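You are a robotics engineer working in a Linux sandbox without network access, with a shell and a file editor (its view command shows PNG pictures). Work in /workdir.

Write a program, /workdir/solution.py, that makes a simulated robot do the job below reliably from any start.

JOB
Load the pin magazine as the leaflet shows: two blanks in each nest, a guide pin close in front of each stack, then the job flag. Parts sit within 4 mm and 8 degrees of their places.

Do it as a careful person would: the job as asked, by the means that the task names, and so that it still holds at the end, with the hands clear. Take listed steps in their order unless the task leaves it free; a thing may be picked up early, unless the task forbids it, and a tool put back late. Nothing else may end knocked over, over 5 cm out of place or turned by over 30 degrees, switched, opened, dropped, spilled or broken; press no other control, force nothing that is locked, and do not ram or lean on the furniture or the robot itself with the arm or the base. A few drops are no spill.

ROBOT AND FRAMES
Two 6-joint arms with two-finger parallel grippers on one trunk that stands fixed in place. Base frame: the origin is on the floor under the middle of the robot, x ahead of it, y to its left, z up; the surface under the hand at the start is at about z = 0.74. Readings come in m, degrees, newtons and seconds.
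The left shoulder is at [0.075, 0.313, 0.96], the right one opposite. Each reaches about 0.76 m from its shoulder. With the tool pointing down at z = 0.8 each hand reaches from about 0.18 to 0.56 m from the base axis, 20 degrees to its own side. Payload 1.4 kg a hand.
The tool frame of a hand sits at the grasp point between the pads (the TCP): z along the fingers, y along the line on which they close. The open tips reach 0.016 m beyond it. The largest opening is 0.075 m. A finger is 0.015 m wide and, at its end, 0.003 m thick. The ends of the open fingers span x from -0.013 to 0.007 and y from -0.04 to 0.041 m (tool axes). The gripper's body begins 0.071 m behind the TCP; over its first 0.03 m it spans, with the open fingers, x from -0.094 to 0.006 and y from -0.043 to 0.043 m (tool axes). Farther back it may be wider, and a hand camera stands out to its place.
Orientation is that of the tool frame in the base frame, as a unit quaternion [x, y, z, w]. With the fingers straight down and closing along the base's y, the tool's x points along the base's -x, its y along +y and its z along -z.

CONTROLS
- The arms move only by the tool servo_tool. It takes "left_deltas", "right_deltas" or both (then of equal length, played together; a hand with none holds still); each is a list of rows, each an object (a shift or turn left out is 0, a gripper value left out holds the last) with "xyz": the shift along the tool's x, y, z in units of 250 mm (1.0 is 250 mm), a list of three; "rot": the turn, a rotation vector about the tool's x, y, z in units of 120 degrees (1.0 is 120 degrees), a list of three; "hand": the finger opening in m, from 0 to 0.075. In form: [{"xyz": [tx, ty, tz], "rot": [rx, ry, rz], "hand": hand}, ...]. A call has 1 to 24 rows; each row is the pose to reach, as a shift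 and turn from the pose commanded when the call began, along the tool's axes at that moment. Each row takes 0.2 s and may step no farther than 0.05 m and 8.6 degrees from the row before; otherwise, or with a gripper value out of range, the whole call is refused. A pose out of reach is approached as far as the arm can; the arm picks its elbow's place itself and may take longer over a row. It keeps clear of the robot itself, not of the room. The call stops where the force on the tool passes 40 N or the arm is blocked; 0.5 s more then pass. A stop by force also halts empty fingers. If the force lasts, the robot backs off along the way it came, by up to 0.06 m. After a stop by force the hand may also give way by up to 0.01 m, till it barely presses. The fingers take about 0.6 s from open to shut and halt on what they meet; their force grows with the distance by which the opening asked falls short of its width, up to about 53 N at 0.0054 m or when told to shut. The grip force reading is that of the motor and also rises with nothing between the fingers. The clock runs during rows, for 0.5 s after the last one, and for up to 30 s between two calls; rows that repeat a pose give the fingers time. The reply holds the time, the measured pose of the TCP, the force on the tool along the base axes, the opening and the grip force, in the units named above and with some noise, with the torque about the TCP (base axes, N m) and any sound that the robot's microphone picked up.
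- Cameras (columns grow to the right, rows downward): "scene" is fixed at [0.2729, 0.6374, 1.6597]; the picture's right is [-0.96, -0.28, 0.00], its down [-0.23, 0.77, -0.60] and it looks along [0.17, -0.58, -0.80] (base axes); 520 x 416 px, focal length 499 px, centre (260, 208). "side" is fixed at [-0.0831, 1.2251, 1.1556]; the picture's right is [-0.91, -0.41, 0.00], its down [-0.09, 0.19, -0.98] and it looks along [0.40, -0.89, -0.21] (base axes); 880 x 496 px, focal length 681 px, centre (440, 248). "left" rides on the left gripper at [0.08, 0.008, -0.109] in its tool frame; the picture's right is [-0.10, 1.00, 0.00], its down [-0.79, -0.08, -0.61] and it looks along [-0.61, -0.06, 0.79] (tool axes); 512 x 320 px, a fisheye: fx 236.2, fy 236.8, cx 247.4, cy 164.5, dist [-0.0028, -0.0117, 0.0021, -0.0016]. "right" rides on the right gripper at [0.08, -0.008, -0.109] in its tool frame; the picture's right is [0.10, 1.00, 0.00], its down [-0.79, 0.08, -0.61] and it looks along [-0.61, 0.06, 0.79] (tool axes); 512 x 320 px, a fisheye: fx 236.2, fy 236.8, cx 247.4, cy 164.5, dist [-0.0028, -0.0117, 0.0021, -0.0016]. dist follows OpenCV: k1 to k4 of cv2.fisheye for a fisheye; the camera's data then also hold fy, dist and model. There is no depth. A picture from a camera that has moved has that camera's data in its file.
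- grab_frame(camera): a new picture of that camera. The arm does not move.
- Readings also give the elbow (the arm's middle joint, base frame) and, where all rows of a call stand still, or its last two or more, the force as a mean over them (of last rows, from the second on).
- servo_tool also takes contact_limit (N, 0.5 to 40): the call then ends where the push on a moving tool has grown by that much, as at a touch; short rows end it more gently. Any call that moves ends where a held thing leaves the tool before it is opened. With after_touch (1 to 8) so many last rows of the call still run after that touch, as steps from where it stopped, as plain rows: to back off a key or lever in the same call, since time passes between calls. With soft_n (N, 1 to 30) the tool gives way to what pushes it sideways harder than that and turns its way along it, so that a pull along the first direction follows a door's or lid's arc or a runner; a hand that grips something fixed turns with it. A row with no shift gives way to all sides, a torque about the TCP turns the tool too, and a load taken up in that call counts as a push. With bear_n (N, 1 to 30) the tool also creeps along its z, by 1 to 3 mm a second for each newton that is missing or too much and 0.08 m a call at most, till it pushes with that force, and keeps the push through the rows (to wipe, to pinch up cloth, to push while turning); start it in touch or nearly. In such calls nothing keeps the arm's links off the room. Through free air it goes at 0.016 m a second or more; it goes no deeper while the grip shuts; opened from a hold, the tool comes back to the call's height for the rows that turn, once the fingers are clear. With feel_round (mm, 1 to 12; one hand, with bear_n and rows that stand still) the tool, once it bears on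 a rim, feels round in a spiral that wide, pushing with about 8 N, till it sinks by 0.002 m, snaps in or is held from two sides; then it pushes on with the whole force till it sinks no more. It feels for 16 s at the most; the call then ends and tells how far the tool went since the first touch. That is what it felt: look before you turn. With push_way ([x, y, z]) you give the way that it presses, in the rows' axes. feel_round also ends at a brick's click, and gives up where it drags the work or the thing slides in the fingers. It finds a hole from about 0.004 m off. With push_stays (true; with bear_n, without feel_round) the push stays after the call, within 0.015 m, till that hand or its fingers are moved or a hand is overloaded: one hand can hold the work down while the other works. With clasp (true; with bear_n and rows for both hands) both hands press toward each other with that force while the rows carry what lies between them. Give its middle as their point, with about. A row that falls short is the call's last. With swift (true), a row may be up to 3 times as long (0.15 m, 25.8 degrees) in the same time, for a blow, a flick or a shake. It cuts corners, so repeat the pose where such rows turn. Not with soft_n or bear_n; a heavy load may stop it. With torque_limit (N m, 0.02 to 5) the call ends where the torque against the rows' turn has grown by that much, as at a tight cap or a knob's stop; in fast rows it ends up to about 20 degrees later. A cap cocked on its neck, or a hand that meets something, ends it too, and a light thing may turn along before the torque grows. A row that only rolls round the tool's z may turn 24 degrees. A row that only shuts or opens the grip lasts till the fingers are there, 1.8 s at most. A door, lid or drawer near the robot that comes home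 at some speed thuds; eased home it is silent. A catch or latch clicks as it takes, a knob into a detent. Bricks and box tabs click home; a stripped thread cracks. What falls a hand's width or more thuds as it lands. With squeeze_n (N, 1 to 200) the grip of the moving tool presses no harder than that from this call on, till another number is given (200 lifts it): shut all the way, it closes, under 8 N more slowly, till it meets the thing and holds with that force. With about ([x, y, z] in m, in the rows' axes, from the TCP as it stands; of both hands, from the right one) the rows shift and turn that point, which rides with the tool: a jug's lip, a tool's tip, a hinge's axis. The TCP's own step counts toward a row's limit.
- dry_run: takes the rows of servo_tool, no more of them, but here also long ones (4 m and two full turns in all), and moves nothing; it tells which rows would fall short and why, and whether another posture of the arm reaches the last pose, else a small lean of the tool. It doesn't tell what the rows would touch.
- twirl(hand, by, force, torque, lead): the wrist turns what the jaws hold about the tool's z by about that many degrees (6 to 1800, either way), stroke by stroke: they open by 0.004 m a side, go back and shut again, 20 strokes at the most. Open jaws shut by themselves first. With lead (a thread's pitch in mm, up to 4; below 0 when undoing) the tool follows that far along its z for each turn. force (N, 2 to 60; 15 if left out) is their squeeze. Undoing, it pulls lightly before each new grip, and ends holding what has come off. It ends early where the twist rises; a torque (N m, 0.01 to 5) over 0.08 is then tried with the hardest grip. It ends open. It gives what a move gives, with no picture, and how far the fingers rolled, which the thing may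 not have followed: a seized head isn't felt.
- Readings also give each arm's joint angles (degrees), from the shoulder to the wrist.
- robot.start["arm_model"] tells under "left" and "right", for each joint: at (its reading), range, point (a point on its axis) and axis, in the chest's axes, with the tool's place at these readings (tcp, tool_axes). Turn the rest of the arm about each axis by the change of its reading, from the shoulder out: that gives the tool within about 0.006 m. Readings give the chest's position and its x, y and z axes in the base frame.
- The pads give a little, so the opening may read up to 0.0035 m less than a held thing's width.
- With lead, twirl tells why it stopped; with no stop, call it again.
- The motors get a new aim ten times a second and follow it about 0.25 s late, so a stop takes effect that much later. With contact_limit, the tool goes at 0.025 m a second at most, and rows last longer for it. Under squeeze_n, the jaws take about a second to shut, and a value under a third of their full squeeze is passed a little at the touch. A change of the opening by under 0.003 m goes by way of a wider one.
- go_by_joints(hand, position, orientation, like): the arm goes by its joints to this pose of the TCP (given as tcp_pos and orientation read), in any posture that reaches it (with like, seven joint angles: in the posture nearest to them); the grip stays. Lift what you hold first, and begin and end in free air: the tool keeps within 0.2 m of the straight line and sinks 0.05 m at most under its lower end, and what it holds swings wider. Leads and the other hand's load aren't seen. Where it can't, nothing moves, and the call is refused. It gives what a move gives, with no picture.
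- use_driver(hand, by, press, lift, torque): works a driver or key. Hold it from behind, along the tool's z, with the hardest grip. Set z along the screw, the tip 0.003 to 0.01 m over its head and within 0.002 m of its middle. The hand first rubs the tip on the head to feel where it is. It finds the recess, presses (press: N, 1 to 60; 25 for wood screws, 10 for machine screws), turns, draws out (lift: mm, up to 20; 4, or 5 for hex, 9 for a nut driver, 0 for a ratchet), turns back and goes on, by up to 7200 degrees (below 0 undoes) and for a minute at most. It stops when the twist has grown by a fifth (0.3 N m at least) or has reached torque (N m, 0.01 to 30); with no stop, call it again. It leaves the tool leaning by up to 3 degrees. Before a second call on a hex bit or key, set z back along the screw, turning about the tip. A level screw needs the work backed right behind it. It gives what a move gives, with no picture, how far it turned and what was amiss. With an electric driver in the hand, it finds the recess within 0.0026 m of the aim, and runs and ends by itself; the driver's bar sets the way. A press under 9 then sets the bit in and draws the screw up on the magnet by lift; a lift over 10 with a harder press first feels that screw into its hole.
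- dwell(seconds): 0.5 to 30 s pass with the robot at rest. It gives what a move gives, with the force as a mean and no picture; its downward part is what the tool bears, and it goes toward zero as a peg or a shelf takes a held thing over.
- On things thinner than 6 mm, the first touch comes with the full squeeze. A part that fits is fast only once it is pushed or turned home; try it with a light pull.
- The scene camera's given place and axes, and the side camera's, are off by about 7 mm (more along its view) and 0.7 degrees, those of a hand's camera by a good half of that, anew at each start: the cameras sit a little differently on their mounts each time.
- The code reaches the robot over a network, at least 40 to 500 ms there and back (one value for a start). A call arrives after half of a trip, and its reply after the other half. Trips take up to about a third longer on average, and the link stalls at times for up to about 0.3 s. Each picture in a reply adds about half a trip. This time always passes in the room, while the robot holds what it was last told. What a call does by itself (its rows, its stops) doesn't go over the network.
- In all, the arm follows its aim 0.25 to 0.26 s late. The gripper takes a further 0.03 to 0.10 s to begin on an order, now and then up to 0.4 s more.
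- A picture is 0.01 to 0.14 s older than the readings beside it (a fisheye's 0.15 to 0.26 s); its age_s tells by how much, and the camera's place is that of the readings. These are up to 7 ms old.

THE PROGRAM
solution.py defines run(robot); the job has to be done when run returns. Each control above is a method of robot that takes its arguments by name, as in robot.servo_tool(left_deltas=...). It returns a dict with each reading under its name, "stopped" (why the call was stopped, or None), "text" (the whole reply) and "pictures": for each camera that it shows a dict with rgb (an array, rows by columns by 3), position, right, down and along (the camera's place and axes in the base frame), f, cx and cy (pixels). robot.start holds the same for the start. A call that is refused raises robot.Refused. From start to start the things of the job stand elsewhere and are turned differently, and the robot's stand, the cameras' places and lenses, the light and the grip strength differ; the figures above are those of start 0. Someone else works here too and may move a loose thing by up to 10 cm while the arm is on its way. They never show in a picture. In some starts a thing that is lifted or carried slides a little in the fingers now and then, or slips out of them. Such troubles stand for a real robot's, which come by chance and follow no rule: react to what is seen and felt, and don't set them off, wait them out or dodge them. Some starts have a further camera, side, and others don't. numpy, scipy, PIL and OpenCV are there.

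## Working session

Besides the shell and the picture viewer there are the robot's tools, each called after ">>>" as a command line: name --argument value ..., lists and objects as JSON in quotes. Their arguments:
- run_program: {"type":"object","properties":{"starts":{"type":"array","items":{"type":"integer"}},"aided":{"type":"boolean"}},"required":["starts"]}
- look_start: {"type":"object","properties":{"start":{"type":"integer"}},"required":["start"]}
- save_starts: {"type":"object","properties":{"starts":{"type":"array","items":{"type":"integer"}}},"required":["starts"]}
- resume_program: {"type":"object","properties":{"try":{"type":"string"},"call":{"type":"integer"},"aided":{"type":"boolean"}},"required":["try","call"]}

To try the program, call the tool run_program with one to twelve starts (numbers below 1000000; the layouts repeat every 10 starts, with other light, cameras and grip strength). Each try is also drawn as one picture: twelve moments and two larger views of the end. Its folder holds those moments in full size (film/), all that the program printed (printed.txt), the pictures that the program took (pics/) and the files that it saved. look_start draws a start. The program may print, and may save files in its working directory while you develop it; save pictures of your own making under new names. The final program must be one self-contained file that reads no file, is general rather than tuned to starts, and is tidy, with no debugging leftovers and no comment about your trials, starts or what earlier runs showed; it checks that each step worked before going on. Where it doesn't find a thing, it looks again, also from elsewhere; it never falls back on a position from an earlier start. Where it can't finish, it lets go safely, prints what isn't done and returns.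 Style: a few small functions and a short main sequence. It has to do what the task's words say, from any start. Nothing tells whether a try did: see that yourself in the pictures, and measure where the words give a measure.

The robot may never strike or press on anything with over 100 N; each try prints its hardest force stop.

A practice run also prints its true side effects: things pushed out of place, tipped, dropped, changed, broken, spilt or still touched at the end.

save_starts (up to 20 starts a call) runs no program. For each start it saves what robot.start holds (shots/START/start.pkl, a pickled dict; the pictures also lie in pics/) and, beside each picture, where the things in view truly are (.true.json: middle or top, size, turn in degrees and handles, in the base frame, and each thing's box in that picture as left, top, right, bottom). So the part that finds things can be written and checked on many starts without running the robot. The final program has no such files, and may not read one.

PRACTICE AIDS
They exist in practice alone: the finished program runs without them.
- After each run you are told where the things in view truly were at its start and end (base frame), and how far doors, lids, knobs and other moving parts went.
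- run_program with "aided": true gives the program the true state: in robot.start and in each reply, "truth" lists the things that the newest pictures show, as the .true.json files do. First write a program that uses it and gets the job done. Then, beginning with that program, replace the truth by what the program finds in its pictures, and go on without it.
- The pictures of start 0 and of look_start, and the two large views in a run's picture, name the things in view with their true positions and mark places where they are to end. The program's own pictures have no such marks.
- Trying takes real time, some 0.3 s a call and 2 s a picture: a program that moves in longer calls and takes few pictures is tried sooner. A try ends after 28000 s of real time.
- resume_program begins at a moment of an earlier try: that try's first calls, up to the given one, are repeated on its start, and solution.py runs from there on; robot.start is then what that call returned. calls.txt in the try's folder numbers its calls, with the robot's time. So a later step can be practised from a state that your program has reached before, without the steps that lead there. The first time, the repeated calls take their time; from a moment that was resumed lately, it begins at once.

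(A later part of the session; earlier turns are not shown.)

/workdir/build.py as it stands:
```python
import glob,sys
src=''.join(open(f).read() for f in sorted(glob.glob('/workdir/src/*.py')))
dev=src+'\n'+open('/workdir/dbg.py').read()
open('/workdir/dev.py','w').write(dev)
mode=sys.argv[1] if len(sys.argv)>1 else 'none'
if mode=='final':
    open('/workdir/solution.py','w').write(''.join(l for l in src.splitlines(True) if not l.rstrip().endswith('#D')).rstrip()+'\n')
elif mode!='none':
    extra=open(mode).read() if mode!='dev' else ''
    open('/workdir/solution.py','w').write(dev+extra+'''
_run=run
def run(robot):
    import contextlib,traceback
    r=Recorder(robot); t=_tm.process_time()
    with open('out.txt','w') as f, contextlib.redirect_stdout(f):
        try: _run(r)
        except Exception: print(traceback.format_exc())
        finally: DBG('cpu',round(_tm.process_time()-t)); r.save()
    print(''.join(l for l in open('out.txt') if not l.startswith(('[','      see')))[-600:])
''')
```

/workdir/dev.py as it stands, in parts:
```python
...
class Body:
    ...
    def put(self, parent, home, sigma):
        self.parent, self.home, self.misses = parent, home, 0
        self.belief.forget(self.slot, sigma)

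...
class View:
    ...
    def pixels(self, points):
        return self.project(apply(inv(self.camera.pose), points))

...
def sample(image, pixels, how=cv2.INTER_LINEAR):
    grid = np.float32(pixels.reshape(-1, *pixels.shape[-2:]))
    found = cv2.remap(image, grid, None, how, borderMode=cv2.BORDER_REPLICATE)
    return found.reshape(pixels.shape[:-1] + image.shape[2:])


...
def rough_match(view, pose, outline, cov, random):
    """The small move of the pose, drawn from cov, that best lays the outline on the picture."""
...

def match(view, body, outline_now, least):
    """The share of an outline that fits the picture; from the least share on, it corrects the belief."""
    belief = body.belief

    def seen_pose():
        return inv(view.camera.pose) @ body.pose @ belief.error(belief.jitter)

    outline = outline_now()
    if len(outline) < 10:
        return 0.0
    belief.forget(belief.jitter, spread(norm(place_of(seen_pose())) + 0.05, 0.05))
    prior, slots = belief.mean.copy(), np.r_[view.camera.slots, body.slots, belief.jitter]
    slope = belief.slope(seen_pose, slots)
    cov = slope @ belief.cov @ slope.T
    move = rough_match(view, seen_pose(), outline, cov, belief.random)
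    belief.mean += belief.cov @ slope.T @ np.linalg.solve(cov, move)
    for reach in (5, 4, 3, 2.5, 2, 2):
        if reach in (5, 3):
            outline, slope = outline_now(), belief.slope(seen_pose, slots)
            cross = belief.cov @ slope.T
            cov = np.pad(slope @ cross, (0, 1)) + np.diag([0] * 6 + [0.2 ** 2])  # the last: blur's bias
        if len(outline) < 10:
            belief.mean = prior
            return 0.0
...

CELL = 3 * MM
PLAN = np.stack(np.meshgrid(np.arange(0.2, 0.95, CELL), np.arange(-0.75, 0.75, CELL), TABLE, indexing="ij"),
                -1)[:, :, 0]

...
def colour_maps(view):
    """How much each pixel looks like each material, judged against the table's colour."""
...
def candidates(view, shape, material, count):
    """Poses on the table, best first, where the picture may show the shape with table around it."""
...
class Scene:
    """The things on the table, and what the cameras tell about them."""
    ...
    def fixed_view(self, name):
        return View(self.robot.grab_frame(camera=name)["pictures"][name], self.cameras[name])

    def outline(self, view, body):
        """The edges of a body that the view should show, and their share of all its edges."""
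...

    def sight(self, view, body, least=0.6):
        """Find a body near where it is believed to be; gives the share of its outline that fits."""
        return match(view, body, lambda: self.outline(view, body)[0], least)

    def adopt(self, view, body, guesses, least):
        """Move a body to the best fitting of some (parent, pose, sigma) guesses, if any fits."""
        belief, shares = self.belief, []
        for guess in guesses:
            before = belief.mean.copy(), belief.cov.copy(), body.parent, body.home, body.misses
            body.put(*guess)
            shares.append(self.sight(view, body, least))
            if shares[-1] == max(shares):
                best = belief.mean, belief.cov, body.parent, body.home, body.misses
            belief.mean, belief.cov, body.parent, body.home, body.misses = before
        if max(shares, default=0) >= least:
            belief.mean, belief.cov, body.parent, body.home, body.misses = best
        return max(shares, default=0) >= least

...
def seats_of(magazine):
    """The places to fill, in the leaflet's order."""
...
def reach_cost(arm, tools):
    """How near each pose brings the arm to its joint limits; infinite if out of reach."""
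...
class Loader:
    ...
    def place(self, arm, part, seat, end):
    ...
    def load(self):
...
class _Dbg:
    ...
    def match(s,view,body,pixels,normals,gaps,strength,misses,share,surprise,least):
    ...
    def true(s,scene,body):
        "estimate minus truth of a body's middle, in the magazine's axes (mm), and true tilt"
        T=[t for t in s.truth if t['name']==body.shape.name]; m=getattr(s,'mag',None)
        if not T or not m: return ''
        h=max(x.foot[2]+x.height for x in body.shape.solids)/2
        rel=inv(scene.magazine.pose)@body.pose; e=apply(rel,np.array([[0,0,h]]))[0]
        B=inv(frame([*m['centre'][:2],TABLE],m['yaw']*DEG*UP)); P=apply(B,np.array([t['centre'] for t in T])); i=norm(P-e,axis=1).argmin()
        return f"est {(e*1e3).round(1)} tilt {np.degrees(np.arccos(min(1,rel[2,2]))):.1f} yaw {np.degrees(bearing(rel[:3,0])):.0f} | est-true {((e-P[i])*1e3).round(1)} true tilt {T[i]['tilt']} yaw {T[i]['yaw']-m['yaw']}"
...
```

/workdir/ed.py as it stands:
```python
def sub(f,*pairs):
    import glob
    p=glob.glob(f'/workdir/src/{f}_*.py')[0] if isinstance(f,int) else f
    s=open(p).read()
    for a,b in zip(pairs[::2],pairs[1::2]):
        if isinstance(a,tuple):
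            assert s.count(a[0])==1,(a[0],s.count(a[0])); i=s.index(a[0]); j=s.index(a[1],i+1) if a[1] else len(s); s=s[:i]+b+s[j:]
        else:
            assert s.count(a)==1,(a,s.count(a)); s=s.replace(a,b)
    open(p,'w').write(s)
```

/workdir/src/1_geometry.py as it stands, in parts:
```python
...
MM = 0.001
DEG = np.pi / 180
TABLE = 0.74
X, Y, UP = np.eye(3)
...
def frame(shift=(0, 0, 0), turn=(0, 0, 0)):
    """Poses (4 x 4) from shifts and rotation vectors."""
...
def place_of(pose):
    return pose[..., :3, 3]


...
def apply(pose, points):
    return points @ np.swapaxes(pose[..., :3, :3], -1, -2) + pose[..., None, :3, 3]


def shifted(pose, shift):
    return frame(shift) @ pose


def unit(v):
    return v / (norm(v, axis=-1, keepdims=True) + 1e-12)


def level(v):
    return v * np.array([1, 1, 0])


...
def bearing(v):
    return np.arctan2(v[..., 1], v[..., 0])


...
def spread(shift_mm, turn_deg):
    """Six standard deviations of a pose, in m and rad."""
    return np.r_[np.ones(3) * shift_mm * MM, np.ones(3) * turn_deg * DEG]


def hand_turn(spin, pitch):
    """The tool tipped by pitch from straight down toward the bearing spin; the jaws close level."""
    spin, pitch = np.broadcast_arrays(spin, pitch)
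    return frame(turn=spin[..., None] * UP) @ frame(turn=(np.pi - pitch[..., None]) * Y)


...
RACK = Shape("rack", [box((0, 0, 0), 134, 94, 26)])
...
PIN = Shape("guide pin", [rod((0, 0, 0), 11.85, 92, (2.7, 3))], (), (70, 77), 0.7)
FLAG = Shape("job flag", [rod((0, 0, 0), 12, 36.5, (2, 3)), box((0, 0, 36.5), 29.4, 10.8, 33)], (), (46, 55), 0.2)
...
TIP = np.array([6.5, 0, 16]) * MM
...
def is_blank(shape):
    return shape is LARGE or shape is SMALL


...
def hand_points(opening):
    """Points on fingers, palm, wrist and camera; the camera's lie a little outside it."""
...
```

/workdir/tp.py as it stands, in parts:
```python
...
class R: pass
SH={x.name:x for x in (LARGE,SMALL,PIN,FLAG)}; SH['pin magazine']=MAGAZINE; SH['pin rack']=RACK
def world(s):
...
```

```bash
cd /workdir && cat src/5_job.py && cat dbg.py && for f in lg.sh ov.py zm.py rp.py tp.py tp2.py ts.py; do echo "### $f"; cat $f; done; ls runs runs/* | head -80
```

```text
# ---------------------------------------------------------------- the job

class Loader:
    def __init__(self, robot):
        self.scene = Scene(robot)
        self.belief = self.scene.belief
        self.arms = [Arm(self.scene, side) for side in ("left", "right")]
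        self.seats = []

    def make_way(self, arm=None):
        for other in self.arms:
            if other is not arm:
                other.park()

    def look(self, arm, wanted=None):
        """Take a picture with a hand and sight what it shows; tells whether the wanted thing was found."""
        scene, view = self.scene, arm.view()
        near = sorted(scene.bodies, key=lambda body: norm(place_of(body.pose) - place_of(arm.pose)))
        bodies = dict.fromkeys([scene.magazine, scene.rack, wanted, *near[:7]])
        found = [body for body in bodies if body in near and scene.track(view, body)]
        for body in near:
            if body.misses >= 2 and body.parent is scene.table:
                DBG("LOST", body.shape.name)  #D
                body.parent = None
        scene.survey(view)
        DBG("look", arm.side, DBG.true(scene, wanted) if wanted else "", "F", arm.force)  #D
        return wanted in found

    def search(self):
        scene = self.scene
        self.make_way()
        for name in scene.cameras:
            view = scene.fixed_view(name)
            for body in scene.bodies:
                scene.sight(view, body, 0.75)
            scene.survey(view)
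        DBG("survey", len(scene.missing))  #D

    def get_bearings(self):
        scene = self.scene
        self.search()
        for arm in self.arms:
            self.make_way(arm)
            for along, distance, pitch, swing in ((0, 0.34, 15, 0), (0, 0.3, 40, 0), (0.08, 0.26, 25, 35),
                                                  (-0.08, 0.26, 25, -35)):
                point = place_of(scene.magazine.pose @ frame((along, 0, 0.03)))
                arm.face(point, distance, pitch * DEG, swing * DEG)
                if not swing:
                    arm.sight_fingers(arm.view())
                self.look(arm)
        self.seats = seats_of(scene.magazine)

    def home_in(self, arm, part, goal_now, tolerance, point=PAD):
        """Creep and look by turns until a picture confirms that the tool is at the goal."""
        for _ in range(4):
            arm.settle(goal_now(), tolerance, point)
            if self.look(arm, part) and norm(apply(goal_now() - arm.pose, point[None])[0, :2]) < 1.6 * tolerance:
                return

    def pick(self, arm, part, grip):
        width, top = width_of(part.shape, grip), shape_points(part.shape)[:, 2].max()
        over = (top - apply(grip, TIP[None])[0, 2] + 14 * MM) * UP
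        arm.cross_to(part.pose @ grip)
        arm.grip(width + PICK_GAP)
        self.look(arm, part)
        arm.line(shifted(part.pose @ grip, over))
        if not self.look(arm, part):
            (part if part.parent is not self.scene.rack else part.parent).parent = None
            raise Setback(f"the {part.shape.name} is not where it was")
        arm.settle(shifted(part.pose @ grip, over), 3 * MM)
        arm.line(part.pose @ grip, 0.01)
        self.home_in(arm, part, lambda: part.pose @ grip, 1.2 * MM)
        arm.grip(0)
        DBG("closed", arm.opening, arm.force)  #D
        if not -5 * MM < arm.opening - width < 2 * MM:
            raise Setback(f"the fingers shut to {arm.opening / MM:.0f} mm on a {part.shape.name}")
        in_hand, across = inv(arm.pose) @ part.pose, abs(grip[:3, 1]).round()
        lean = twist_of(grip @ in_hand) * np.r_[1 - across, across]
        part.put(arm, inv(grip) @ frame(lean[:3], lean[3:]), spread(1.2 - 0.6 * across, 0.4 + 0.4 * across))
        arm.load = part.shape.weight
        arm.line(shifted(arm.pose, 35 * MM * UP), 0.007)

    def place(self, arm, part, seat, end):
        def tool(front, lift):
            return seat.parent.pose @ shifted(end, np.array([0, -front, lift]) * MM) @ inv(part.local)

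        blank = is_blank(part.shape)
        hover = 3 if blank else PLATE + 4 - end[2, 3] / MM
        stand_off = 20 if blank else 8
        arm.cross_to(tool(stand_off, hover))
        self.look(arm, part)
        arm.line(tool(stand_off, hover + 8), 0.015)
        self.look(arm, part)
        arm.line(tool(stand_off / 4, hover + 2), 0.008)
        self.home_in(arm, part, lambda: tool(1.5 if blank else 0.3, hover), (1 if blank else 0.8) * MM, place_of(part.local))
        if blank:
            arm.line(tool(-2, 1), 0.002, free=False)
            arm.load = 0
            arm.line(tool(-2, -1), 0.002, free=False)
        else:
            arm.line(tool(0.3, 0), 0.003, free=False)
            self.look(arm, part)
        self.let_go(arm, part, seat)

    def let_go(self, arm, part, seat):
        here, blank = inv(seat.parent.pose) @ part.pose, is_blank(part.shape)
        arm.grip(width_of(part.shape, inv(part.local)) + RELEASE_GAP)
        arm.load = 0
        place = level(place_of(here)) + seat.place[2] * UP if blank else seat.place
        part.put(seat.parent, frame(place, bearing(here[:3, 0]) * UP),
                 spread((2, 2, 0), 0) if blank else spread((0.5, 0.5, 3), 2))
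        arm.line(shifted(arm.pose, 0.04 * UP - 4 * MM * seat.parent.pose[:3, 1]), 0.008)
        self.look(arm, part)

    def carry(self, move):
        DBG("MOVE", move.seat.name, move.arm.side, round(move.cost, 1), "pitch", round(np.degrees(np.arccos(-move.grip[2, 2]))), "spin", round(wrapped(bearing(move.end[:3, 1]) - np.pi) / DEG), "tip", apply(move.grip, TIP[None])[0] * 1e3, "off", (place_of(move.end) - move.seat.place) * 1e3)  #D
        self.make_way(move.arm)
        move.part.put(move.part.parent, move.start,
                      spread((3, 3, 0), 0) if is_blank(move.part.shape) else play_of(move.part.shape))
        self.pick(move.arm, move.part, move.grip)
        self.place(move.arm, move.part, move.seat, move.end)

    def load(self):
        done = []
        for seat in self.seats:
            for _ in range(4):
                if self.scene.missing:
                    self.search()
                parts = [body for body in self.scene.bodies if body.shape is seat.shape and body not in done]
                try:
                    move = plan_move(self.scene, self.arms, parts, seat)
                except Setback as setback:
                    print(setback)
                    break
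                try:
                    self.carry(move)
                except Setback as setback:
                    DBG("SETBACK", setback, move.arm.pose[:3, 3] * 1e3)  #D
                    if move.arm.held:
                        move.arm.held.parent, move.arm.load = None, 0
                    move.arm.grip(move.arm.opening + 0.02)
                    continue
                if move.seat is seat:
                    done.append(move.part)
                    break


def run(robot):
    loader = Loader(robot)
    loader.get_bearings()
    loader.load()
    loader.make_way()
# ---- development harness (never part of the final file)
import pickle as _pk, time as _tm
class _Dbg:
    def __init__(s): s.views=[]; s.quiet=False; s.truth=[]; s.n=0; s.keep=False; s.line=[]; s.cands=[]; s.moves=[]; s.marks={}; s.seen=[]
    def match(s,view,body,pixels,normals,gaps,strength,misses,share,surprise,least):
        name=body.shape.name if getattr(body,'shape',None) else 'fingers'
        ok=share>=least and surprise<=7
        s.line.append(f"{name[:2]}{'' if ok else '!'}{share:.2f}/{surprise:.1f}/{len(gaps)}")
        s.marks.setdefault(s.n,[]).append((np.float32(pixels+normals*(gaps-misses)[:,None]),(strength>.25)&(abs(misses)<1),ok))
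        s.seen.append((s.n,name,inv(view.camera.pose)@body.pose@body.belief.error(body.belief.jitter),share,ok,len(gaps)))
        if s.keep:
            if not hasattr(view,'marks'): view.marks=[]; view.n=s.n; s.views.append(view)
            view.marks.append((pixels+normals*(gaps-misses)[:,None],(strength>.25)&(abs(misses)<1),ok))
    def cand(s,*a): s.cands.append(a)
    def __call__(s,*a):
        if not s.quiet:
            with np.printoptions(precision=1,suppress=True,linewidth=200):
                if s.line: print('      see',' '.join(s.line))
                print(f'[{s.n}]',*a)
        s.line=[]
    def true(s,scene,body):
        "estimate minus truth of a body's middle, in the magazine's axes (mm), and true tilt"
        T=[t for t in s.truth if t['name']==body.shape.name]; m=getattr(s,'mag',None)
        if not T or not m: return ''
        h=max(x.foot[2]+x.height for x in body.shape.solids)/2
        rel=inv(scene.magazine.pose)@body.pose; e=apply(rel,np.array([[0,0,h]]))[0]
        B=inv(frame([*m['centre'][:2],TABLE],m['yaw']*DEG*UP)); P=apply(B,np.array([t['centre'] for t in T])); i=norm(P-e,axis=1).argmin()
        return f"est {(e*1e3).round(1)} tilt {np.degrees(np.arccos(min(1,rel[2,2]))):.1f} yaw {np.degrees(bearing(rel[:3,0])):.0f} | est-true {((e-P[i])*1e3).round(1)} true tilt {T[i]['tilt']} yaw {T[i]['yaw']-m['yaw']}"
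    def draw(s,view,k=2):
        im=cv2.resize(np.uint8(255*np.clip(view.image/255,0,1)**.8),None,fx=k,fy=k,interpolation=cv2.INTER_CUBIC)
        for px,good,ok in view.marks:
            for u,g in zip(px,good):
                u=np.clip((u+.5)*k-.5,-9,9999).round().astype(int); cv2.rectangle(im,tuple(u),tuple(u+(k>1.4)),((0,255,0) if ok else (0,200,255)) if g else (255,0,0),-1)
        if view.opening is not None: im=im[::-1,::-1].copy()
        cv2.putText(im,str(view.n),(5,25),0,.8,(255,0,0),2); return im
DBG=_Dbg()
class Recorder:
    def __init__(s,r): s.r=r; s.start=r.start; s.Refused=r.Refused; s.log=[]; s.note(r.start)
    def note(s,a):
        if a.get('truth'):
            DBG.truth=a['truth']
            for t in a['truth']:
                if 'maga' in t['name']: DBG.mag=t
    def __getattr__(s,n):
        def f(**k):
            a=getattr(s.r,n)(**k); s.log.append((n,k,a)); DBG.n+=1; s.note(a)
            odd={x:y for x,y in a.items() if y and not x.startswith(('left_','right_','chest','left joints','right joints')) and x not in('text','time','truth','pictures','taken')}
            if odd: DBG('REPLY',odd)
            return a
        return f
    def save(s):
        _pk.dump((s.start,s.log),open('rec.pkl','wb')); _pk.dump((DBG.moves,DBG.marks),open('dbg.pkl','wb')); _pk.dump(DBG.seen,open('seen.pkl','wb'))
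### lg.sh
#!/bin/bash
# lg.sh run from to [see]
d=$(ls -d /workdir/runs/*$1 | tail -1)
awk -v a=$2 -v b=$3 -v s=${4:-0} '/^      see/{p=$0;next} /^\[/{n=substr($1,2)+0} n>=a&&n<=b{if(s&&p)print p; print} {p=""}' $d/out.txt | sed 's/look //; s/ yaw [-0-9.]*//g; s/est-true/e/; s/true tilt/tt/; s/  */ /g; s/\[ /[/g; s/ \]/]/g' | cut -c1-${5:-200}
### ov.py
"overlay sheet: ov.py run first last [step] ; or ov.py run n1,n2,..."
import sys,glob,pickle,cv2,numpy as np
d=sorted(glob.glob(f'runs/*{sys.argv[1]}'))[-1]; start,log=pickle.load(open(d+'/rec.pkl','rb')); _,marks=pickle.load(open(d+'/dbg.pkl','rb'))
G=[i+1 for i,(n,k,a) in enumerate(log) if n=='grab_frame']
N=[min(G,key=lambda g:abs(g-int(x))) for x in sys.argv[2].split(',') if x] if ',' in sys.argv[2] else [g for g in G if int(sys.argv[2])<=g<=int(sys.argv[3])][::int(sys.argv[4]) if len(sys.argv)>4 else 1]
N=N[:12]; k=1 if len(N)>4 else 1.5 if len(N)>1 else 2.5; ims=[]; c=3 if len(N)>4 else 2 if len(N)>1 else 1
for n in N:
    cam,p=list(log[n-1][2]['pictures'].items())[0]
    im=cv2.resize(np.uint8(255*(p['rgb']/255)**.8),None,fx=k,fy=k,interpolation=cv2.INTER_CUBIC)
    for px,good,ok in marks.get(n,[]):
        for u,g in zip(px,good):
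            u=np.clip((u+.5)*k-.5,-9,9999).round().astype(int); cv2.rectangle(im,tuple(u),tuple(u+(k>1.4)),((0,255,0) if ok else (0,200,255)) if g else (255,0,0),-1)
    if cam in('left','right'): im=im[::-1,::-1].copy()
    else: im=cv2.resize(im,(int(512*k),int(320*k)),interpolation=cv2.INTER_AREA)
    cv2.putText(im,str(n),(5,25),0,.8,(255,0,0),2); ims.append(im)
ims+=[ims[0]*0]*(-len(ims)%c)
cv2.imwrite('v/a.png',np.vstack([np.hstack(ims[i:i+c]) for i in range(0,len(ims),c)])[:,:,::-1])
### zm.py
"zm.py run n x0 y0 x1 y1 (in the flipped 512x320 picture) ..."
import sys,glob,pickle,cv2,numpy as np
d=sorted(glob.glob(f'runs/*{sys.argv[1]}'))[-1]; start,log=pickle.load(open(d+'/rec.pkl','rb')); _,marks=pickle.load(open(d+'/dbg.pkl','rb'))
A=np.array(sys.argv[2:],int).reshape(-1,5); ims=[]
for n,x0,y0,x1,y1 in A:
    while log[n-1][0]!="grab_frame": n+=1
    cam,p=list(log[n-1][2]['pictures'].items())[0]; k=int(560/(y1-y0))
    im=cv2.resize(np.uint8(255*(p['rgb']/255)**.9),None,fx=k,fy=k,interpolation=cv2.INTER_CUBIC)
    for px,good,ok in marks.get(n,[]):
        for u,g in zip(px,good):
            u=np.clip((u+.5)*k-.5,-9,9999).round().astype(int); cv2.rectangle(im,tuple(u),tuple(u+1),((0,255,0) if ok else (0,200,255)) if g else (255,0,0),-1)
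    if cam in('left','right'): im=im[::-1,::-1]
    im=im[y0*k:y1*k,x0*k:x1*k]; ims.append(np.pad(im,((0,560-len(im)),(0,4),(0,0))))
cv2.imwrite('v/a.png',np.hstack(ims)[:,:,::-1])
### rp.py
import pickle,glob
class Replay:
    class Refused(Exception): pass
    def __init__(s,name):
        s.d=sorted(glob.glob(f'/workdir/runs/*{name}'))[-1]; s.start,s.log=pickle.load(open(s.d+'/rec.pkl','rb')); s.i=0; s.stop=len(s.log)
    def __getattr__(s,n):
        def f(**k):
            if s.i>=s.stop: raise KeyboardInterrupt
            m,kk,a=s.log[s.i]; s.i+=1
            if m!=n or k.keys()!=kk.keys(): raise KeyboardInterrupt(f'diverged at {s.i}')
            return a
        return f
### tp.py
from dev import *
import pickle,json,sys,time
from lay import things
class R: pass
SH={x.name:x for x in (LARGE,SMALL,PIN,FLAG)}; SH['pin magazine']=MAGAZINE; SH['pin rack']=RACK
def world(s):
    r=R(); r.start=pickle.load(open(f'shots/{s}/start.pkl','rb')); sc=Scene(r)
    T={}
    for k in range(s%10,60,10):
        for t in things(k):
            if not any(u['name']==t['name'] and norm(np.subtract(u['centre'],t['centre']))<.01 for u in T.values()): T[len(T)]=t
    for t in T.values():
        b=sc.add(SH[t['name']],sc.table,frame([*t['centre'][:2],t['foot_top_z'][0]],t['yaw']*DEG*UP),spread(1,1))
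        if b.shape is MAGAZINE: sc.magazine=b
        if b.shape is RACK: sc.rack=b
    for b in sc.bodies:
        if b.shape is PIN or b.shape is FLAG: b.hand_to(sc.rack,spread(1,1))
    return sc,[Arm(sc,k) for k in('left','right')]
if __name__=='__main__':
  for s in range(10):
    sc,A=world(s); print('layout',s,len(sc.bodies))
    for x in NESTS:
        sh=LARGE if abs(x)>100 else SMALL; w=2*sh.solids[0].half[0]; y=10.5 if sh is LARGE else 19.4; o=[]
        pts=np.vstack([hand_points(w+.008),finger_points(w,1),finger_points(w,-1)])
        for a in A:
            for off in (0,3,6,10,15):
                seat=sc.magazine.pose@frame(np.array([x,y-off,22])*MM)
                P=np.arange(0,76,5); S=np.arange(-180,180,5)
                turn=hand_turn((S+90)*DEG,P[:,None]*DEG); pad,tip=np.moveaxis(apply(turn,np.array([PAD,TIP])),-2,0)
                tools=seat@shifted(turn,(.014-tip)*UP-level(pad))
                q=a.solve(tools); g=pose_gap(tools,a.poses_at(q)); ok=(norm(g[...,:3],axis=-1)<MM)&(norm(g[...,3:],axis=-1)<DEG)
                c=np.full(ok.shape,-1.); 
                if ok.any(): c[ok]=sc.clearance(tools[ok],pts,[b for b in sc.bodies if 'blank' in b.shape.name])
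                f=c>.002
                if f.any():
                    i=np.unravel_index(c.argmax(),c.shape); fr=f[:,abs(S)<90].any(1)
                    o.append(f"{a.side[0]} r{norm(level(seat[:3,3])-a.linkage.base):.2f} off{off} front p{P[fr][[0,-1]] if fr.any() else '-'} best {c.max()*1e3:.0f}@p{P[i[0]]},s{S[i[1]]}"); break
        print('   ',x,' | '.join(o))
### tp2.py
from tp import *
def desc(m):
    t=m.part.parent.pose@m.start@m.grip; e=m.end@m.grip
    return f"{m.arm.side[0]}{m.cost:.1f} p{np.degrees(np.arccos(-m.grip[2,2])):.0f}h{apply(m.grip,TIP[None])[0,2]*1e3:.0f}s{wrapped(bearing(e[:3,1])-np.pi)/DEG:.0f}"+(f" off{norm((m.end[:2,3]-m.seat.place[:2]))*1e3:.0f}" if norm(m.end[:3,3]-m.seat.place)>1e-4 else '')+('' if m.seat.name.startswith('the') else f' SPOT{m.seat.place[:2].round(2)}')+(' FLIP' if m.part.shape is FLAG and m.end[0,0]<0 else '')
if __name__=='__main__':
  for s in eval(sys.argv[1]):
    sc,A=world(s); used=[]; o=[]; t0=time.time()
    for seat in seats_of(sc.magazine):
        for k in range(3):
            P=[b for b in sc.bodies if b.shape is seat.shape and b not in used]
            try: m=plan_move(sc,A,P,seat)
            except Setback as e:
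                o.append('FAIL'); P[0].put(sc.magazine,frame(seat.place),spread(1,1)); used.append(P[0]); break
            o.append(desc(m)); m.part.put(m.seat.parent,frame(m.seat.place,bearing(m.end[:3,0])*UP),spread(1,1))
            if m.seat is seat: used.append(m.part); break
    print(s,round(time.time()-t0),' | '.join(o))
### ts.py
from dev import *
import pickle,json,sys,time
class R:
    def grab_frame(s,camera): return s.start
cam=sys.argv[2] if len(sys.argv)>2 else 'scene'
DBG.keep=True; ims=[]
for s in eval(sys.argv[1]):
    r=R(); r.start=pickle.load(open(f'shots/{s}/start.pkl','rb')); sc=Scene(r); t0=time.time(); DBG.n=s; DBG.line=[]; DBG.cands=[]
    if cam not in sc.cameras: continue
    th=json.load(open(f'shots/{s}/pics/000_{cam}.true.json'))['things']
    v=sc.fixed_view(cam); sc.survey(v); o=[]
    for b in sc.bodies:
        if b.shape is PIN or b.shape is FLAG: continue
        t=min(th,key=lambda t:norm(t['centre'][:2]-b.pose[:2,3])+.03*(b.shape.name not in t['name'])); e=norm(t['centre'][:2]-b.pose[:2,3])
        dy=0 if 'blank' in t['name'] else wrapped(bearing(b.pose[:3,0])-t['yaw']*DEG)/DEG
        if b.shape.name not in t['name'] or e>.045 or abs(dy)>4: o.append(f"{b.shape.name[:3]}->{t['name']} {e*1e3:.0f} {dy:.0f}")
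    if o or sc.missing or len(sys.argv)>3:
        print(s,len(th),[b.shape.name[:2] for b in sc.missing],o,' '.join(x.split('/')[0] for x in DBG.line if x[:2] in('ma','ra')))
        v.marks=[]
        for t in th:
            b={'pin magazine':sc.magazine,'pin rack':sc.rack}.get(t['name'])
            if b and not b.parent: b.put(sc.table,frame([*t['centre'][:2],TABLE],t['yaw']*DEG*UP),spread((2,2,0),(0,0,1)))
        for b in sc.bodies: sc.sight(v,b,.1)
        c=v.pixels(sc.magazine.pose[None,:3,3])[0]; c=np.clip(c-110,0,np.array(v.image.shape[1::-1])-220).astype(int)*3
        ims.append(cv2.putText(DBG.draw(v,3)[c[1]:c[1]+660,c[0]:c[0]+660].copy(),str(s),(5,25),0,.8,(255,0,0),2))
    DBG.views=[]
if ims: cv2.imwrite('v/a.png',np.hstack(ims[:3])[:,:,::-1])
runs:
002_start1
003_start0
004_start0
005_start0
005_start11
005_start13
005_start6
008_start6
009_start6
010_start6
011_start14
011_start3
011_start6
011_start7

runs/002_start1:
pics

runs/003_start0:
calls.txt
film
film.png
log.pkl
pics
printed.txt
solution.py

runs/004_start0:
calls.txt
film
film.png
log.pkl
pics
printed.txt
solution.py

runs/005_start0:
calls.txt
film
film.png
fr.pkl
log.pkl
pics
printed.txt
solution.py
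start.pkl

runs/005_start11:
calls.txt
film
film.png
fr.pkl
log.pkl
pics
printed.txt
solution.py
start.pkl

runs/005_start13:
calls.txt
film
film.png
fr.pkl
log.pkl
pics
printed.txt
solution.py
start.pkl

runs/005_start6:
calls.txt
film
film.png
fr.pkl
log.pkl
pics
printed.txt
solution.py
start.pkl
```

View /workdir/start0/pics/000_scene.png

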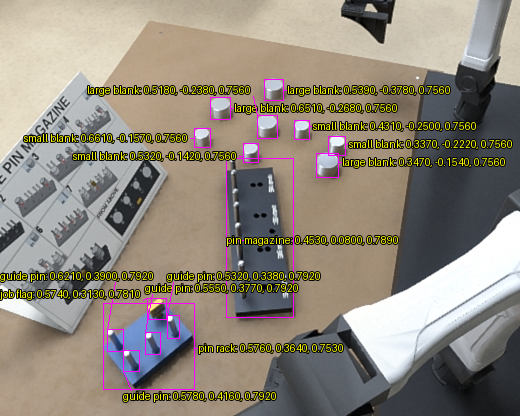

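```bash
cd /workdir && export OMP_NUM_THREADS=1 OPENBLAS_NUM_THREADS=1 && cp -r src src_v1 && python - <<'E'
from ed import sub
sub('tp.py',("    for t in T.values():\n        b=sc.add","    return sc,[Arm"),'''    for t in T.values():
        if SH[t['name']] is PIN or SH[t['name']] is FLAG: continue
        b=next(b for b in sc.missing if b.shape is SH[t['name']])
        b.put(sc.table,frame([*t['centre'][:2],TABLE],t['yaw']*DEG*UP),spread(1,1))
''')
sub(2,'def match(view, body, outline_now, least):','def match(view, body, outline_now, least, off=np.inf):',
'''    move = rough_match(view, seen_pose(), outline, cov, belief.random)
''','''    ray = unit(place_of(inv(seen_pose())))
    across = np.pad(np.eye(3) - np.outer(ray, ray), (0, 3))
    move = rough_match(view, seen_pose(), outline, inv(inv(cov) + across / off ** 2), belief.random)
''',
'def sight(self, view, body, least=0.6):','def sight(self, view, body, least=0.6, off=np.inf):',
'self.outline(view, body)[0], least)','self.outline(view, body)[0], least, off)',
'shares.append(self.sight(view, body, least))','shares.append(self.sight(view, body, least, OFF))',
'CELL = 3 * MM\n','CELL = 3 * MM\nOFF = 3 * MM\n')
E
python build.py; (python tp2.py 'range(10)' > /tmp/tp2.txt &) ; time python ts.py 'range(60)' scene all | cut -c1-150; sleep 20; cat /tmp/tp2.txt
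```

```text
0 15 ['sm'] [] ma0.52 ma0.88 ma!0.34 ma0.62 ra1.00
1 15 ['ra', 'sm'] [] ma!0.44 ma0.95 ma!0.34 ma0.66 ra!0.44
2 15 ['ma'] [] ma!0.29 ma!0.20 ma!0.18 ma!0.16 ra0.99
3 15 ['sm', 'sm'] [] ma!0.37 ma0.91 ma!0.26 ma!0.34 ra0.94
4 15 [] [] ma!0.47 ma0.85 ma!0.29 ma!0.40 ra1.00
5 15 [] [] ma0.53 ma0.84 ma!0.31 ma!0.41 ra1.00
6 15 [] [] ma!0.42 ma0.84 ma!0.27 ma!0.21 ra0.97
7 15 [] [] ma0.96 ma!0.40 ma!0.42 ma!0.26 ra1.00
8 15 [] [] ma!0.26 ma0.89 ma!0.23 ma!0.28 ra0.97
9 15 ['ra'] [] ma!0.29 ma0.87 ma!0.25 ma!0.33 ra!0.58
10 15 ['ra', 'sm'] ['mag->pin magazine 79 1'] ma!0.26 ma0.58 ma!0.23 ma!0.18 ra!0.46
11 15 ['ra'] [] ma!0.44 ma0.95 ma!0.33 ma!0.48 ra!0.43 ra!0.26
12 15 [] [] ma!0.35 ma0.82 ma!0.26 ma!0.40 ra0.97
13 15 [] [] ma!0.39 ma0.97 ma!0.34 ma!0.39 ra1.00
14 15 ['la'] [] ma!0.44 ma0.88 ma!0.28 ma!0.45 ra0.76
15 15 ['ma', 'ra', 'sm', 'sm'] [] ma!0.29 ma!0.18 ma!0.31 ma!0.40 ra!0.48
16 15 ['sm'] ['rac->pin rack 22 91'] ma!0.40 ma0.99 ma!0.30 ma0.55 ra0.69 ra!0.41
17 15 [] [] ma0.96 ma!0.38 ma!0.15 ma!0.17 ra1.00
18 15 [] [] ma!0.35 ma0.96 ma!0.26 ma0.66 ra0.73
19 15 ['ra'] [] ma!0.38 ma0.98 ma!0.26 ma!0.47 ra!0.31
20 15 ['sm', 'la', 'sm'] [] ma!0.43 ma0.99 ma!0.29 ma0.53 ra1.00
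21 15 ['la'] [] ma!0.40 ma0.91 ma!0.33 ma!0.37 ra0.83
22 15 [] [] ma!0.33 ma0.54 ma!0.16 ma!0.11 ra1.00
23 15 [] [] ma!0.40 ma0.95 ma!0.37 ma!0.29 ra1.00
24 15 [] [] ma!0.35 ma0.88 ma!0.31 ma!0.42 ra1.00
25 15 [] [] ma!0.40 ma0.56 ma!0.22 ma!0.24 ra0.91
26 15 ['ma'] [] ma!0.31 ma!0.27 ma!0.30 ma!0.37 ra0.90
27 15 [] [] ma0.94 ma!0.49 ma!0.38 ma!0.37 ra1.00
28 15 [] [] ma!0.42 ma0.81 ma!0.34 ma!0.32 ra1.00
29 15 ['ra'] [] ma0.54 ma0.92 ma!0.33 ma!0.50 ra!0.42
30 14 ['sm', 'sm', 'sm'] ['rac->guide pin 17 -1'] ma!0.49 ma0.88 ma!0.31 ma!0.48 ra1.00
31 15 ['ra'] [] ma!0.49 ma0.87 ma!0.36 ma!0.50 ra!0.33
32 15 ['ma'] [] ma!0.33 ma!0.32 ma!0.22 ma!0.17 ra1.00
33 15 [] [] ma!0.38 ma0.94 ma!0.34 ma!0.28 ra0.94
34 15 ['la'] [] ma0.52 ma0.89 ma!0.29 ma!0.46 ra0.72
35 15 ['la', 'sm'] [] ma0.55 ma0.78 ma!0.45 ma!0.47 ra0.89
36 15 [] [] ma!0.42 ma0.88 ma!0.29 ma!0.39 ra1.00
37 15 ['sm', 'sm'] [] ma0.99 ma!0.39 ma!0.29 ma!0.23 ra1.00
38 15 [] [] ma!0.42 ma0.99 ma!0.26 ma!0.46 ra1.00
39 15 ['ma'] [] ma!0.24 ma!0.33 ma!0.31 ma!0.23 ra1.00
40 15 [] [] ma0.53 ma0.85 ma!0.27 ma!0.33 ra1.00
41 15 ['la', 'sm'] [] ma!0.40 ma0.89 ma!0.23 ma!0.19 ra0.89
42 15 ['ma'] [] ma!0.24 ma!0.19 ma!0.25 ma!0.24 ra0.94
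43 15 [] [] ma!0.39 ma0.93 ma!0.25 ma!0.39 ra1.00
44 15 ['ma', 'la'] ['rac->pin rack 27 -91'] ma!0.40 ma!0.40 ma!0.24 ma!0.25 ra0.62
45 15 ['ma'] [] ma!0.27 ma!0.42 ma!0.20 ma!0.27 ra0.99
46 15 ['sm'] [] ma!0.32 ma0.85 ma!0.30 ma!0.37 ra0.79
47 15 [] [] ma0.93 ma!0.39 ma!0.28 ma!0.30 ra1.00
48 15 [] [] ma!0.38 ma0.94 ma!0.33 ma!0.15 ra0.97
49 15 [] [] ma!0.42 ma0.95 ma!0.27 ma!0.42 ra1.00
50 15 ['sm'] [] ma!0.45 ma0.89 ma!0.33 ma!0.48 ra0.92
51 15 ['ra'] [] ma!0.34 ma0.91 ma!0.14 ma!0.20
52 15 ['ma'] [] ma!0.25 ma!0.38 ma!0.30 ma!0.30 ra0.97
53 15 [] [] ma!0.46 ma0.93 ma!0.31 ma!0.39 ra0.91
54 15 ['la', 'sm'] [] ma!0.47 ma0.92 ma!0.38 ma!0.27 ra0.88
55 15 [] [] ma0.51 ma0.93 ma!0.30 ma0.54 ra0.92
56 15 ['ma', 'la', 'la', 'sm'] ['sma->large blank 40 0'] ma!0.32 ma!0.39 ma!0.24 ma!0.24 ra0.78
57 15 [] [] ma0.80 ma!0.33 ma!0.29 ma!0.32 ra1.00
58 15 [] [] ma!0.39 ma0.94 ma!0.31 ma!0.27 ra1.00
59 15 ['ra'] [] ma!0.42 ma0.97 ma!0.32 ma0.56 ra!0.44 ra!0.41
0 12 l0.2 p35h11s0 | r0.1 p35h11s0 | r1.1 p45h11s0 | r1.1 p45h11s0 | r0.2 p45h11s0 | r0.1 p35h11s0 | r1.1 p45h11s0 | l1.2 p45h11s0 | l1.3 p45h76s0 off0 | l1.4 p45h76s0 off0 | l1.3 p45h76s0 off0 | l1.4 p45h76s0 off0 | l0.1 p35h45s0
1 9 r0.1 p35h11s0 | r0.1 p35h11s0 | r1.1 p45h11s0 | r1.1 p45h11s0 | r0.1 p35h11s0 | r0.2 p45h11s0 | r1.1 p45h11s0 | r1.2 p45h11s0 | r1.3 p45h76s0 off0 | r1.6 p57h77s0 off0 | l1.3 p45h76s0 off0 | l1.6 p52h77s-10 off0 | l0.1 p35h45s0
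2 13 r3.5 p52h12s30 off0 | r1.0 p35h11s10 | r2.0 p0h12s-180 | r2.0 p0h12s-180 | r3.9 p52h12s30 off0 | r0.9 p24h11s-180 | r2.2 p0h12s-180 | r4.7 p45h11s10 off0 | l1.3 p45h76s0 off0 | l1.3 p45h76s0 off0 | l1.3 p45h76s0 off0 | l1.3 p45h76s0 off0 | l0.1 p35h45s0
3 11 r0.1 p35h11s0 | r4.8 p57h20s-30 off0 | r1.2 p45h11s0 | r3.4 p52h12s-10 off0 | r0.1 p35h11s0 | r4.8 p57h20s-30 off0 | r1.2 p45h11s0 | r3.4 p52h12s-10 off0 | l1.6 p35h76s-180 off0 | l2.5 p52h77s-150 off0 | l1.5 p35h76s-180 off0 | l1.7 p35h76s-170 off0 | l1.5 p12h45s0
4 11 r0.1 p35h11s0 | r0.2 p45h11s0 | r1.1 p45h11s0 | r1.1 p45h11s0 | r0.2 p45h11s0 | FAIL | r1.1 p45h11s0 | r1.2 p52h12s0 | r1.3 p45h76s0 off0 | r1.4 p52h77s0 off0 | l1.4 p45h76s0 off0 | l1.7 p45h76s-20 off0 | l0.3 p45h45s0
5 9 r0.1 p35h11s0 | r0.4 p52h12s0 | r1.1 p45h11s0 | r1.1 p45h11s0 | r0.1 p35h11s0 | r0.6 p52h12s0 | r1.1 p45h11s0 | r1.2 p45h11s0 | l1.6 p35h76s0 off0 | l4.8 p61h77s-140 off0 | l1.5 p35h76s0 off0 | l1.7 p45h76s-20 off0 | l0.3 p24h45s-90
6 11 l0.1 p35h11s0 | r0.2 p35h11s0 | l1.1 p45h11s0 | r1.2 p45h11s0 | r1.7 p57h20s20 | r0.3 p45h11s0 | r1.2 p45h11s0 | r1.2 p45h11s0 | l1.3 p45h76s0 off0 | l1.3 p45h76s0 off0 | l1.3 p45h76s0 off0 | l1.3 p45h76s0 off0 | l0.0 p35h45s0
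7 17 r0.2 p35h11s0 | l5.2 p57h12s-180 | r1.2 p52h12s0 | r4.1 p57h20s-10 off0 | r0.2 p35h11s0 | r9.5 p45h11s-60 SPOT[ 0.4 -0.1] | l5.2 p45h11s-40 off7 | r1.2 p52h12s0 | r4.2 p57h20s-10 off0 | l1.5 p35h76s-180 off0 | l1.8 p45h76s-170 off0 | l1.5 p35h76s-180 off0 | l1.5 p35h76s-180 off0 | l2.2 p24h45s-90 FLIP
8 11 l0.3 p45h11s0 | r0.5 p35h11s0 | l2.1 p57h20s0 | r1.7 p45h11s0 | r4.2 p57h20s30 off0 | r0.6 p35h11s0 | r4.8 p45h11s20 off7 | r1.7 p45h11s0 | l1.3 p45h76s0 off0 | l1.3 p45h76s0 off0 | l1.3 p45h76s0 off0 | l1.3 p45h76s0 off0 | l0.0 p35h45s0
9 13 l0.2 p45h11s0 | r0.2 p35h11s0 | r1.2 p45h11s0 | r1.2 p45h11s0 | r1.9 p57h20s20 | r0.4 p52h12s0 | r1.3 p52h12s0 | r1.2 p45h11s0 | l1.3 p45h76s0 off0 | l1.3 p45h76s0 off0 | l1.3 p45h76s0 off0 | l1.3 p45h76s0 off0 | l0.0 p35h45s0
real	5m2.084s
user	4m57.308s
sys	0m3.689s
```

```bash
cd /workdir && python - <<'E'
import cv2,numpy as np
ims=[cv2.putText(cv2.resize(cv2.imread(f'shots/{s}/pics/000_scene.png'),(416,333),interpolation=cv2.INTER_AREA),str(s),(5,25),0,.8,(0,0,255),2) for s in (1,9,11,19,29,31,51,59,26,39,45,56)]
cv2.imwrite('v/a.png',np.vstack([np.hstack(ims[i:i+4]) for i in (0,4,8)]))
E
```

```text
(no output)
```

View /workdir/v/a.png

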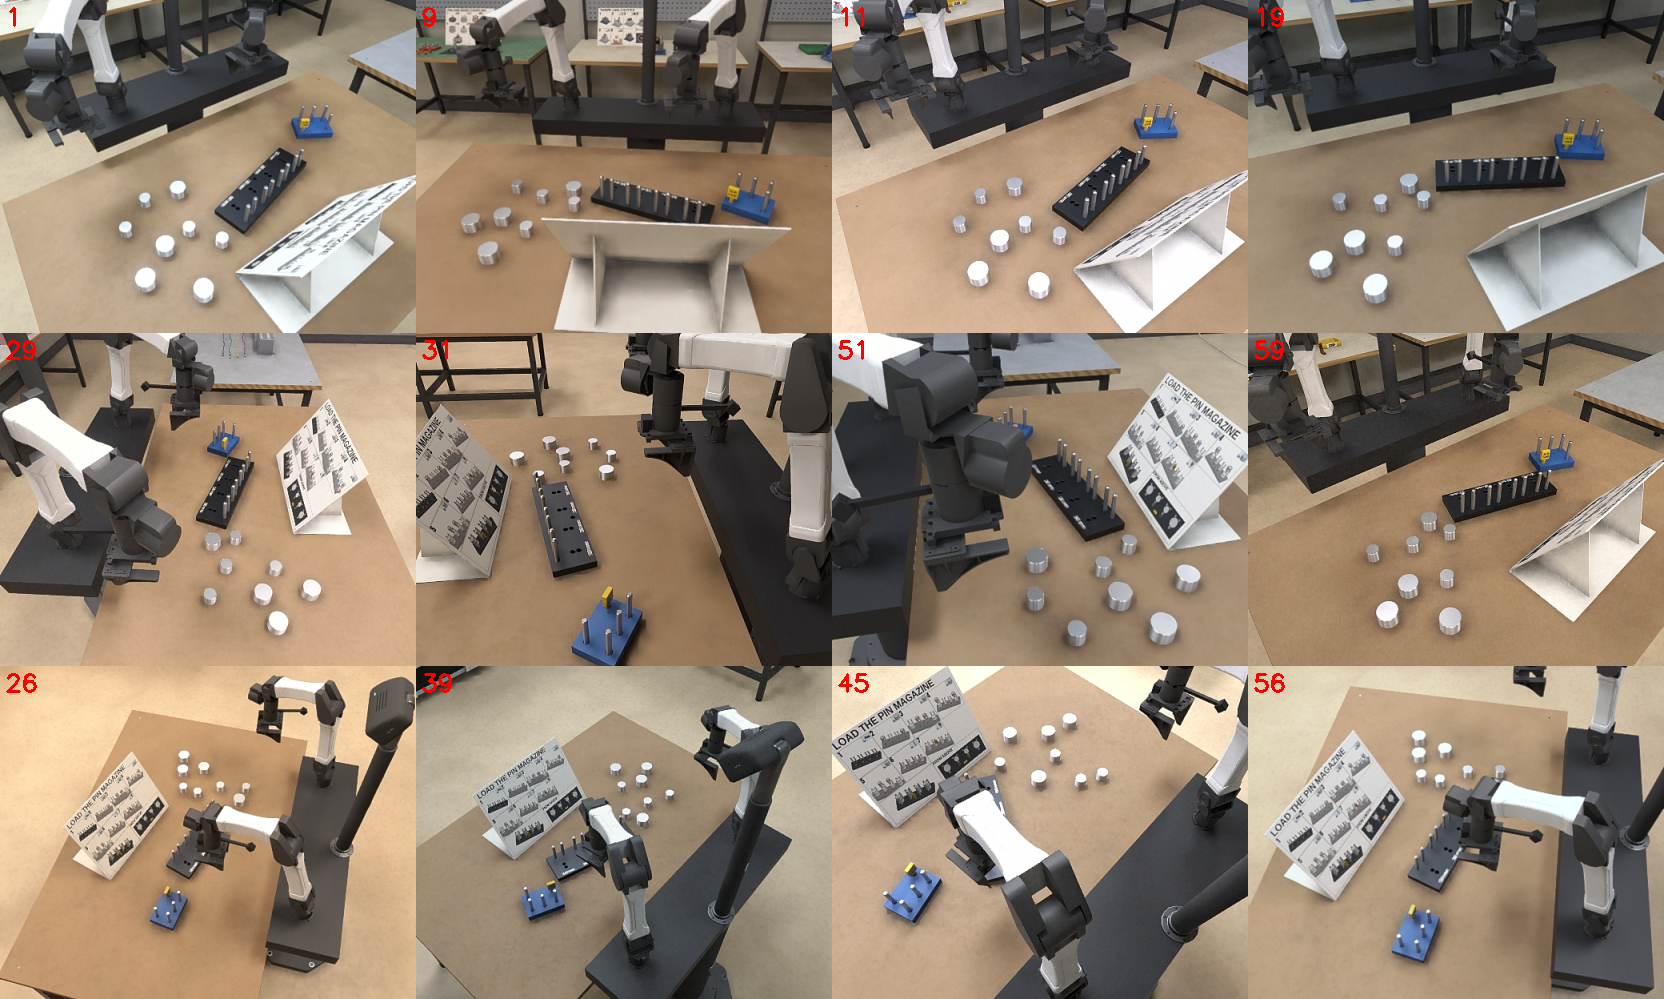

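```bash
cd /workdir && export OMP_NUM_THREADS=1 OPENBLAS_NUM_THREADS=1 && cat > t12.py <<'E'
from tp import *
R.grab_frame=lambda s,camera:s.start
for s in (1,9,11,19,29,31,59,16,44,0,3):
    r=R(); r.start=pickle.load(open(f'shots/{s}/start.pkl','rb')); sc=Scene(r)
    t=[t for t in json.load(open(f'shots/{s}/pics/000_scene.true.json'))['things'] if 'rack' in t['name']][0]
    print(s,[(round(float(c),2),((p[:2,3]-t['centre'][:2])*1e3).round().tolist(),round((bearing(p[:3,0])/DEG-t['yaw']+90)%180-90)) for c,p in candidates(sc.fixed_view('scene'),RACK,'blue',2)])
sc,A=world(4); a=A[1]; print(sc.robot.start['arm_model']['right']['range'], a.linkage.points.round(3))
for s in range(10):
    sc,A=world(s); print(s,sorted([(round(min(norm(level(place_of(b.pose))-a.linkage.base) for a in A),3),b.shape.name[:2]) for b in sc.bodies if is_blank(b.shape)])[-3:], 'nests',[[round(norm(level(apply(sc.magazine.pose,x.place[None])[0])-a.linkage.base),3) for a in A] for x in seats_of(sc.magazine)[:2]])
sc,A=world(4); a=A[1]
for lim in (20,14,8,3):
    a.linkage.low[2]=lim*DEG; o=[]
    for p in (45,52,57,61,65):
        rr=np.arange(.66,.78,.001); t=hand_turn(0.0,p*DEG)
        g=shifted(t,a.linkage.base+rr[:,None]*X+(TABLE+.02)*UP-t[:3,:3]@[8*MM*np.sin(p*DEG),0,TIP[2]])
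        c=reach_cost(a,g); o.append((p,rr[np.isfinite(c)].max().round(3),(apply(g[0],hand_points(.06))[:,2].min()*1e3-740).round(1)))
    print(lim,o)
E
python t12.py 2>&1 | sed 's/np.float64//g'
```

```text
1 [(0.53, [33.0, 32.0], 79)]
9 [(0.53, [-4.0, 30.0], -89)]
11 [(0.52, [21.0, 50.0], 79), (0.31, [-15.0, -37.0], -65)]
19 [(0.56, [14.0, 24.0], 70)]
29 [(0.45, [2.0, -33.0], -62)]
31 [(0.44, [12.0, 20.0], -65)]
59 [(0.47, [20.0, 6.0], 49), (0.33, [-16.0, -81.0], -59)]
16 [(0.5, [-17.0, -6.0], -85), (0.32, [-2.0, 87.0], 59)]
44 [(0.52, [9.0, 25.0], 88)]
0 [(0.51, [-7.0, -10.0], 1)]
3 [(0.47, [6.0, 18.0], -3)]
[[-148.0, 173.0], [-88.0, 118.0], [0.0, 0.0], [2.0, 175.0], [-88.0, 88.0], [2.0, 178.0], [-118.0, 118.0]] [[ 0.06  -0.3    0.919]
 [ 0.076 -0.312  0.96 ]
 [ 0.093 -0.326  1.223]
 [ 0.289 -0.482  1.256]
 [ 0.321 -0.507  1.182]
 [ 0.29  -0.483  1.147]]
0 [((0.498), 'sm'), ((0.592), 'la'), ((0.618), 'sm')] nests [[(0.369), (0.618)], [(0.561), (0.521)]]
1 [((0.583), 'sm'), ((0.597), 'la'), ((0.674), 'la')] nests [[(0.526), (0.616)], [(0.715), (0.559)]]
2 [((0.6), 'la'), ((0.641), 'sm'), ((0.655), 'la')] nests [[(0.622), (0.59)], [(0.508), (0.335)]]
3 [((0.627), 'sm'), ((0.652), 'la'), ((0.687), 'sm')] nests [[(0.369), (0.58)], [(0.623), (0.738)]]
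4 [((0.665), 'la'), ((0.681), 'sm'), ((0.741), 'la')] nests [[(0.506), (0.565)], [(0.717), (0.532)]]
5 [((0.599), 'la'), ((0.654), 'sm'), ((0.696), 'la')] nests [[(0.393), (0.59)], [(0.648), (0.675)]]
6 [((0.595), 'sm'), ((0.617), 'la'), ((0.642), 'la')] nests [[(0.51), (0.666)], [(0.567), (0.458)]]
7 [((0.648), 'sm'), ((0.672), 'la'), ((0.676), 'la')] nests [[(0.328), (0.567)], [(0.568), (0.758)]]
8 [((0.522), 'la'), ((0.596), 'la'), ((0.603), 'sm')] nests [[(0.636), (0.625)], [(0.538), (0.368)]]
9 [((0.585), 'sm'), ((0.597), 'la'), ((0.681), 'la')] nests [[(0.513), (0.671)], [(0.567), (0.463)]]
20 [(45, (0.684), (19.4)), (52, (0.709), (19.8)), (57, (0.725), (11.8)), (61, (0.736), (0.3)), (65, (0.746), (-11.1))]
14 [(45, (0.685), (19.4)), (52, (0.71), (19.8)), (57, (0.726), (11.8)), (61, (0.737), (0.3)), (65, (0.747), (-11.1))]
8 [(45, (0.683), (19.4)), (52, (0.709), (19.8)), (57, (0.724), (11.8)), (61, (0.735), (0.3)), (65, (0.745), (-11.1))]
3 [(45, (0.683), (19.4)), (52, (0.708), (19.8)), (57, (0.724), (11.8)), (61, (0.735), (0.3)), (65, (0.746), (-11.1))]
```

```bash
cd /workdir && export OMP_NUM_THREADS=1 OPENBLAS_NUM_THREADS=1 && cat > t12.py <<'E'
from tp import *
R.grab_frame=lambda s,camera:s.start
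rows=[]
for s in (1,29,31):
    r=R(); r.start=pickle.load(open(f'shots/{s}/start.pkl','rb')); sc=Scene(r)
    t=[t for t in json.load(open(f'shots/{s}/pics/000_scene.true.json'))['things'] if 'rack' in t['name']][0]
    v=sc.fixed_view('scene'); m=colour_maps(v); i,j=np.unravel_index(norm(PLAN[...,:2]-t['centre'][:2],axis=2).argmin(),PLAN.shape[:2]); i=max(i,45)
    P=PLAN[i-45:i+45,j-45:j+45]; o=[]
    for z in (.004,.026):
        px=v.pixels(P+z*UP); o+=[sample(v.image,px)]+[255*np.dstack([sample(m['table'],px),sample(m['metal'],px),sample(m['blue'],px)])]
    rows.append(np.hstack(o))
cv2.imwrite('v/a.png',cv2.resize(np.uint8(np.vstack(rows)),None,fx=2.5,fy=2.5)[:,:,::-1])
E
python t12.py
```

```text
(no output)
```

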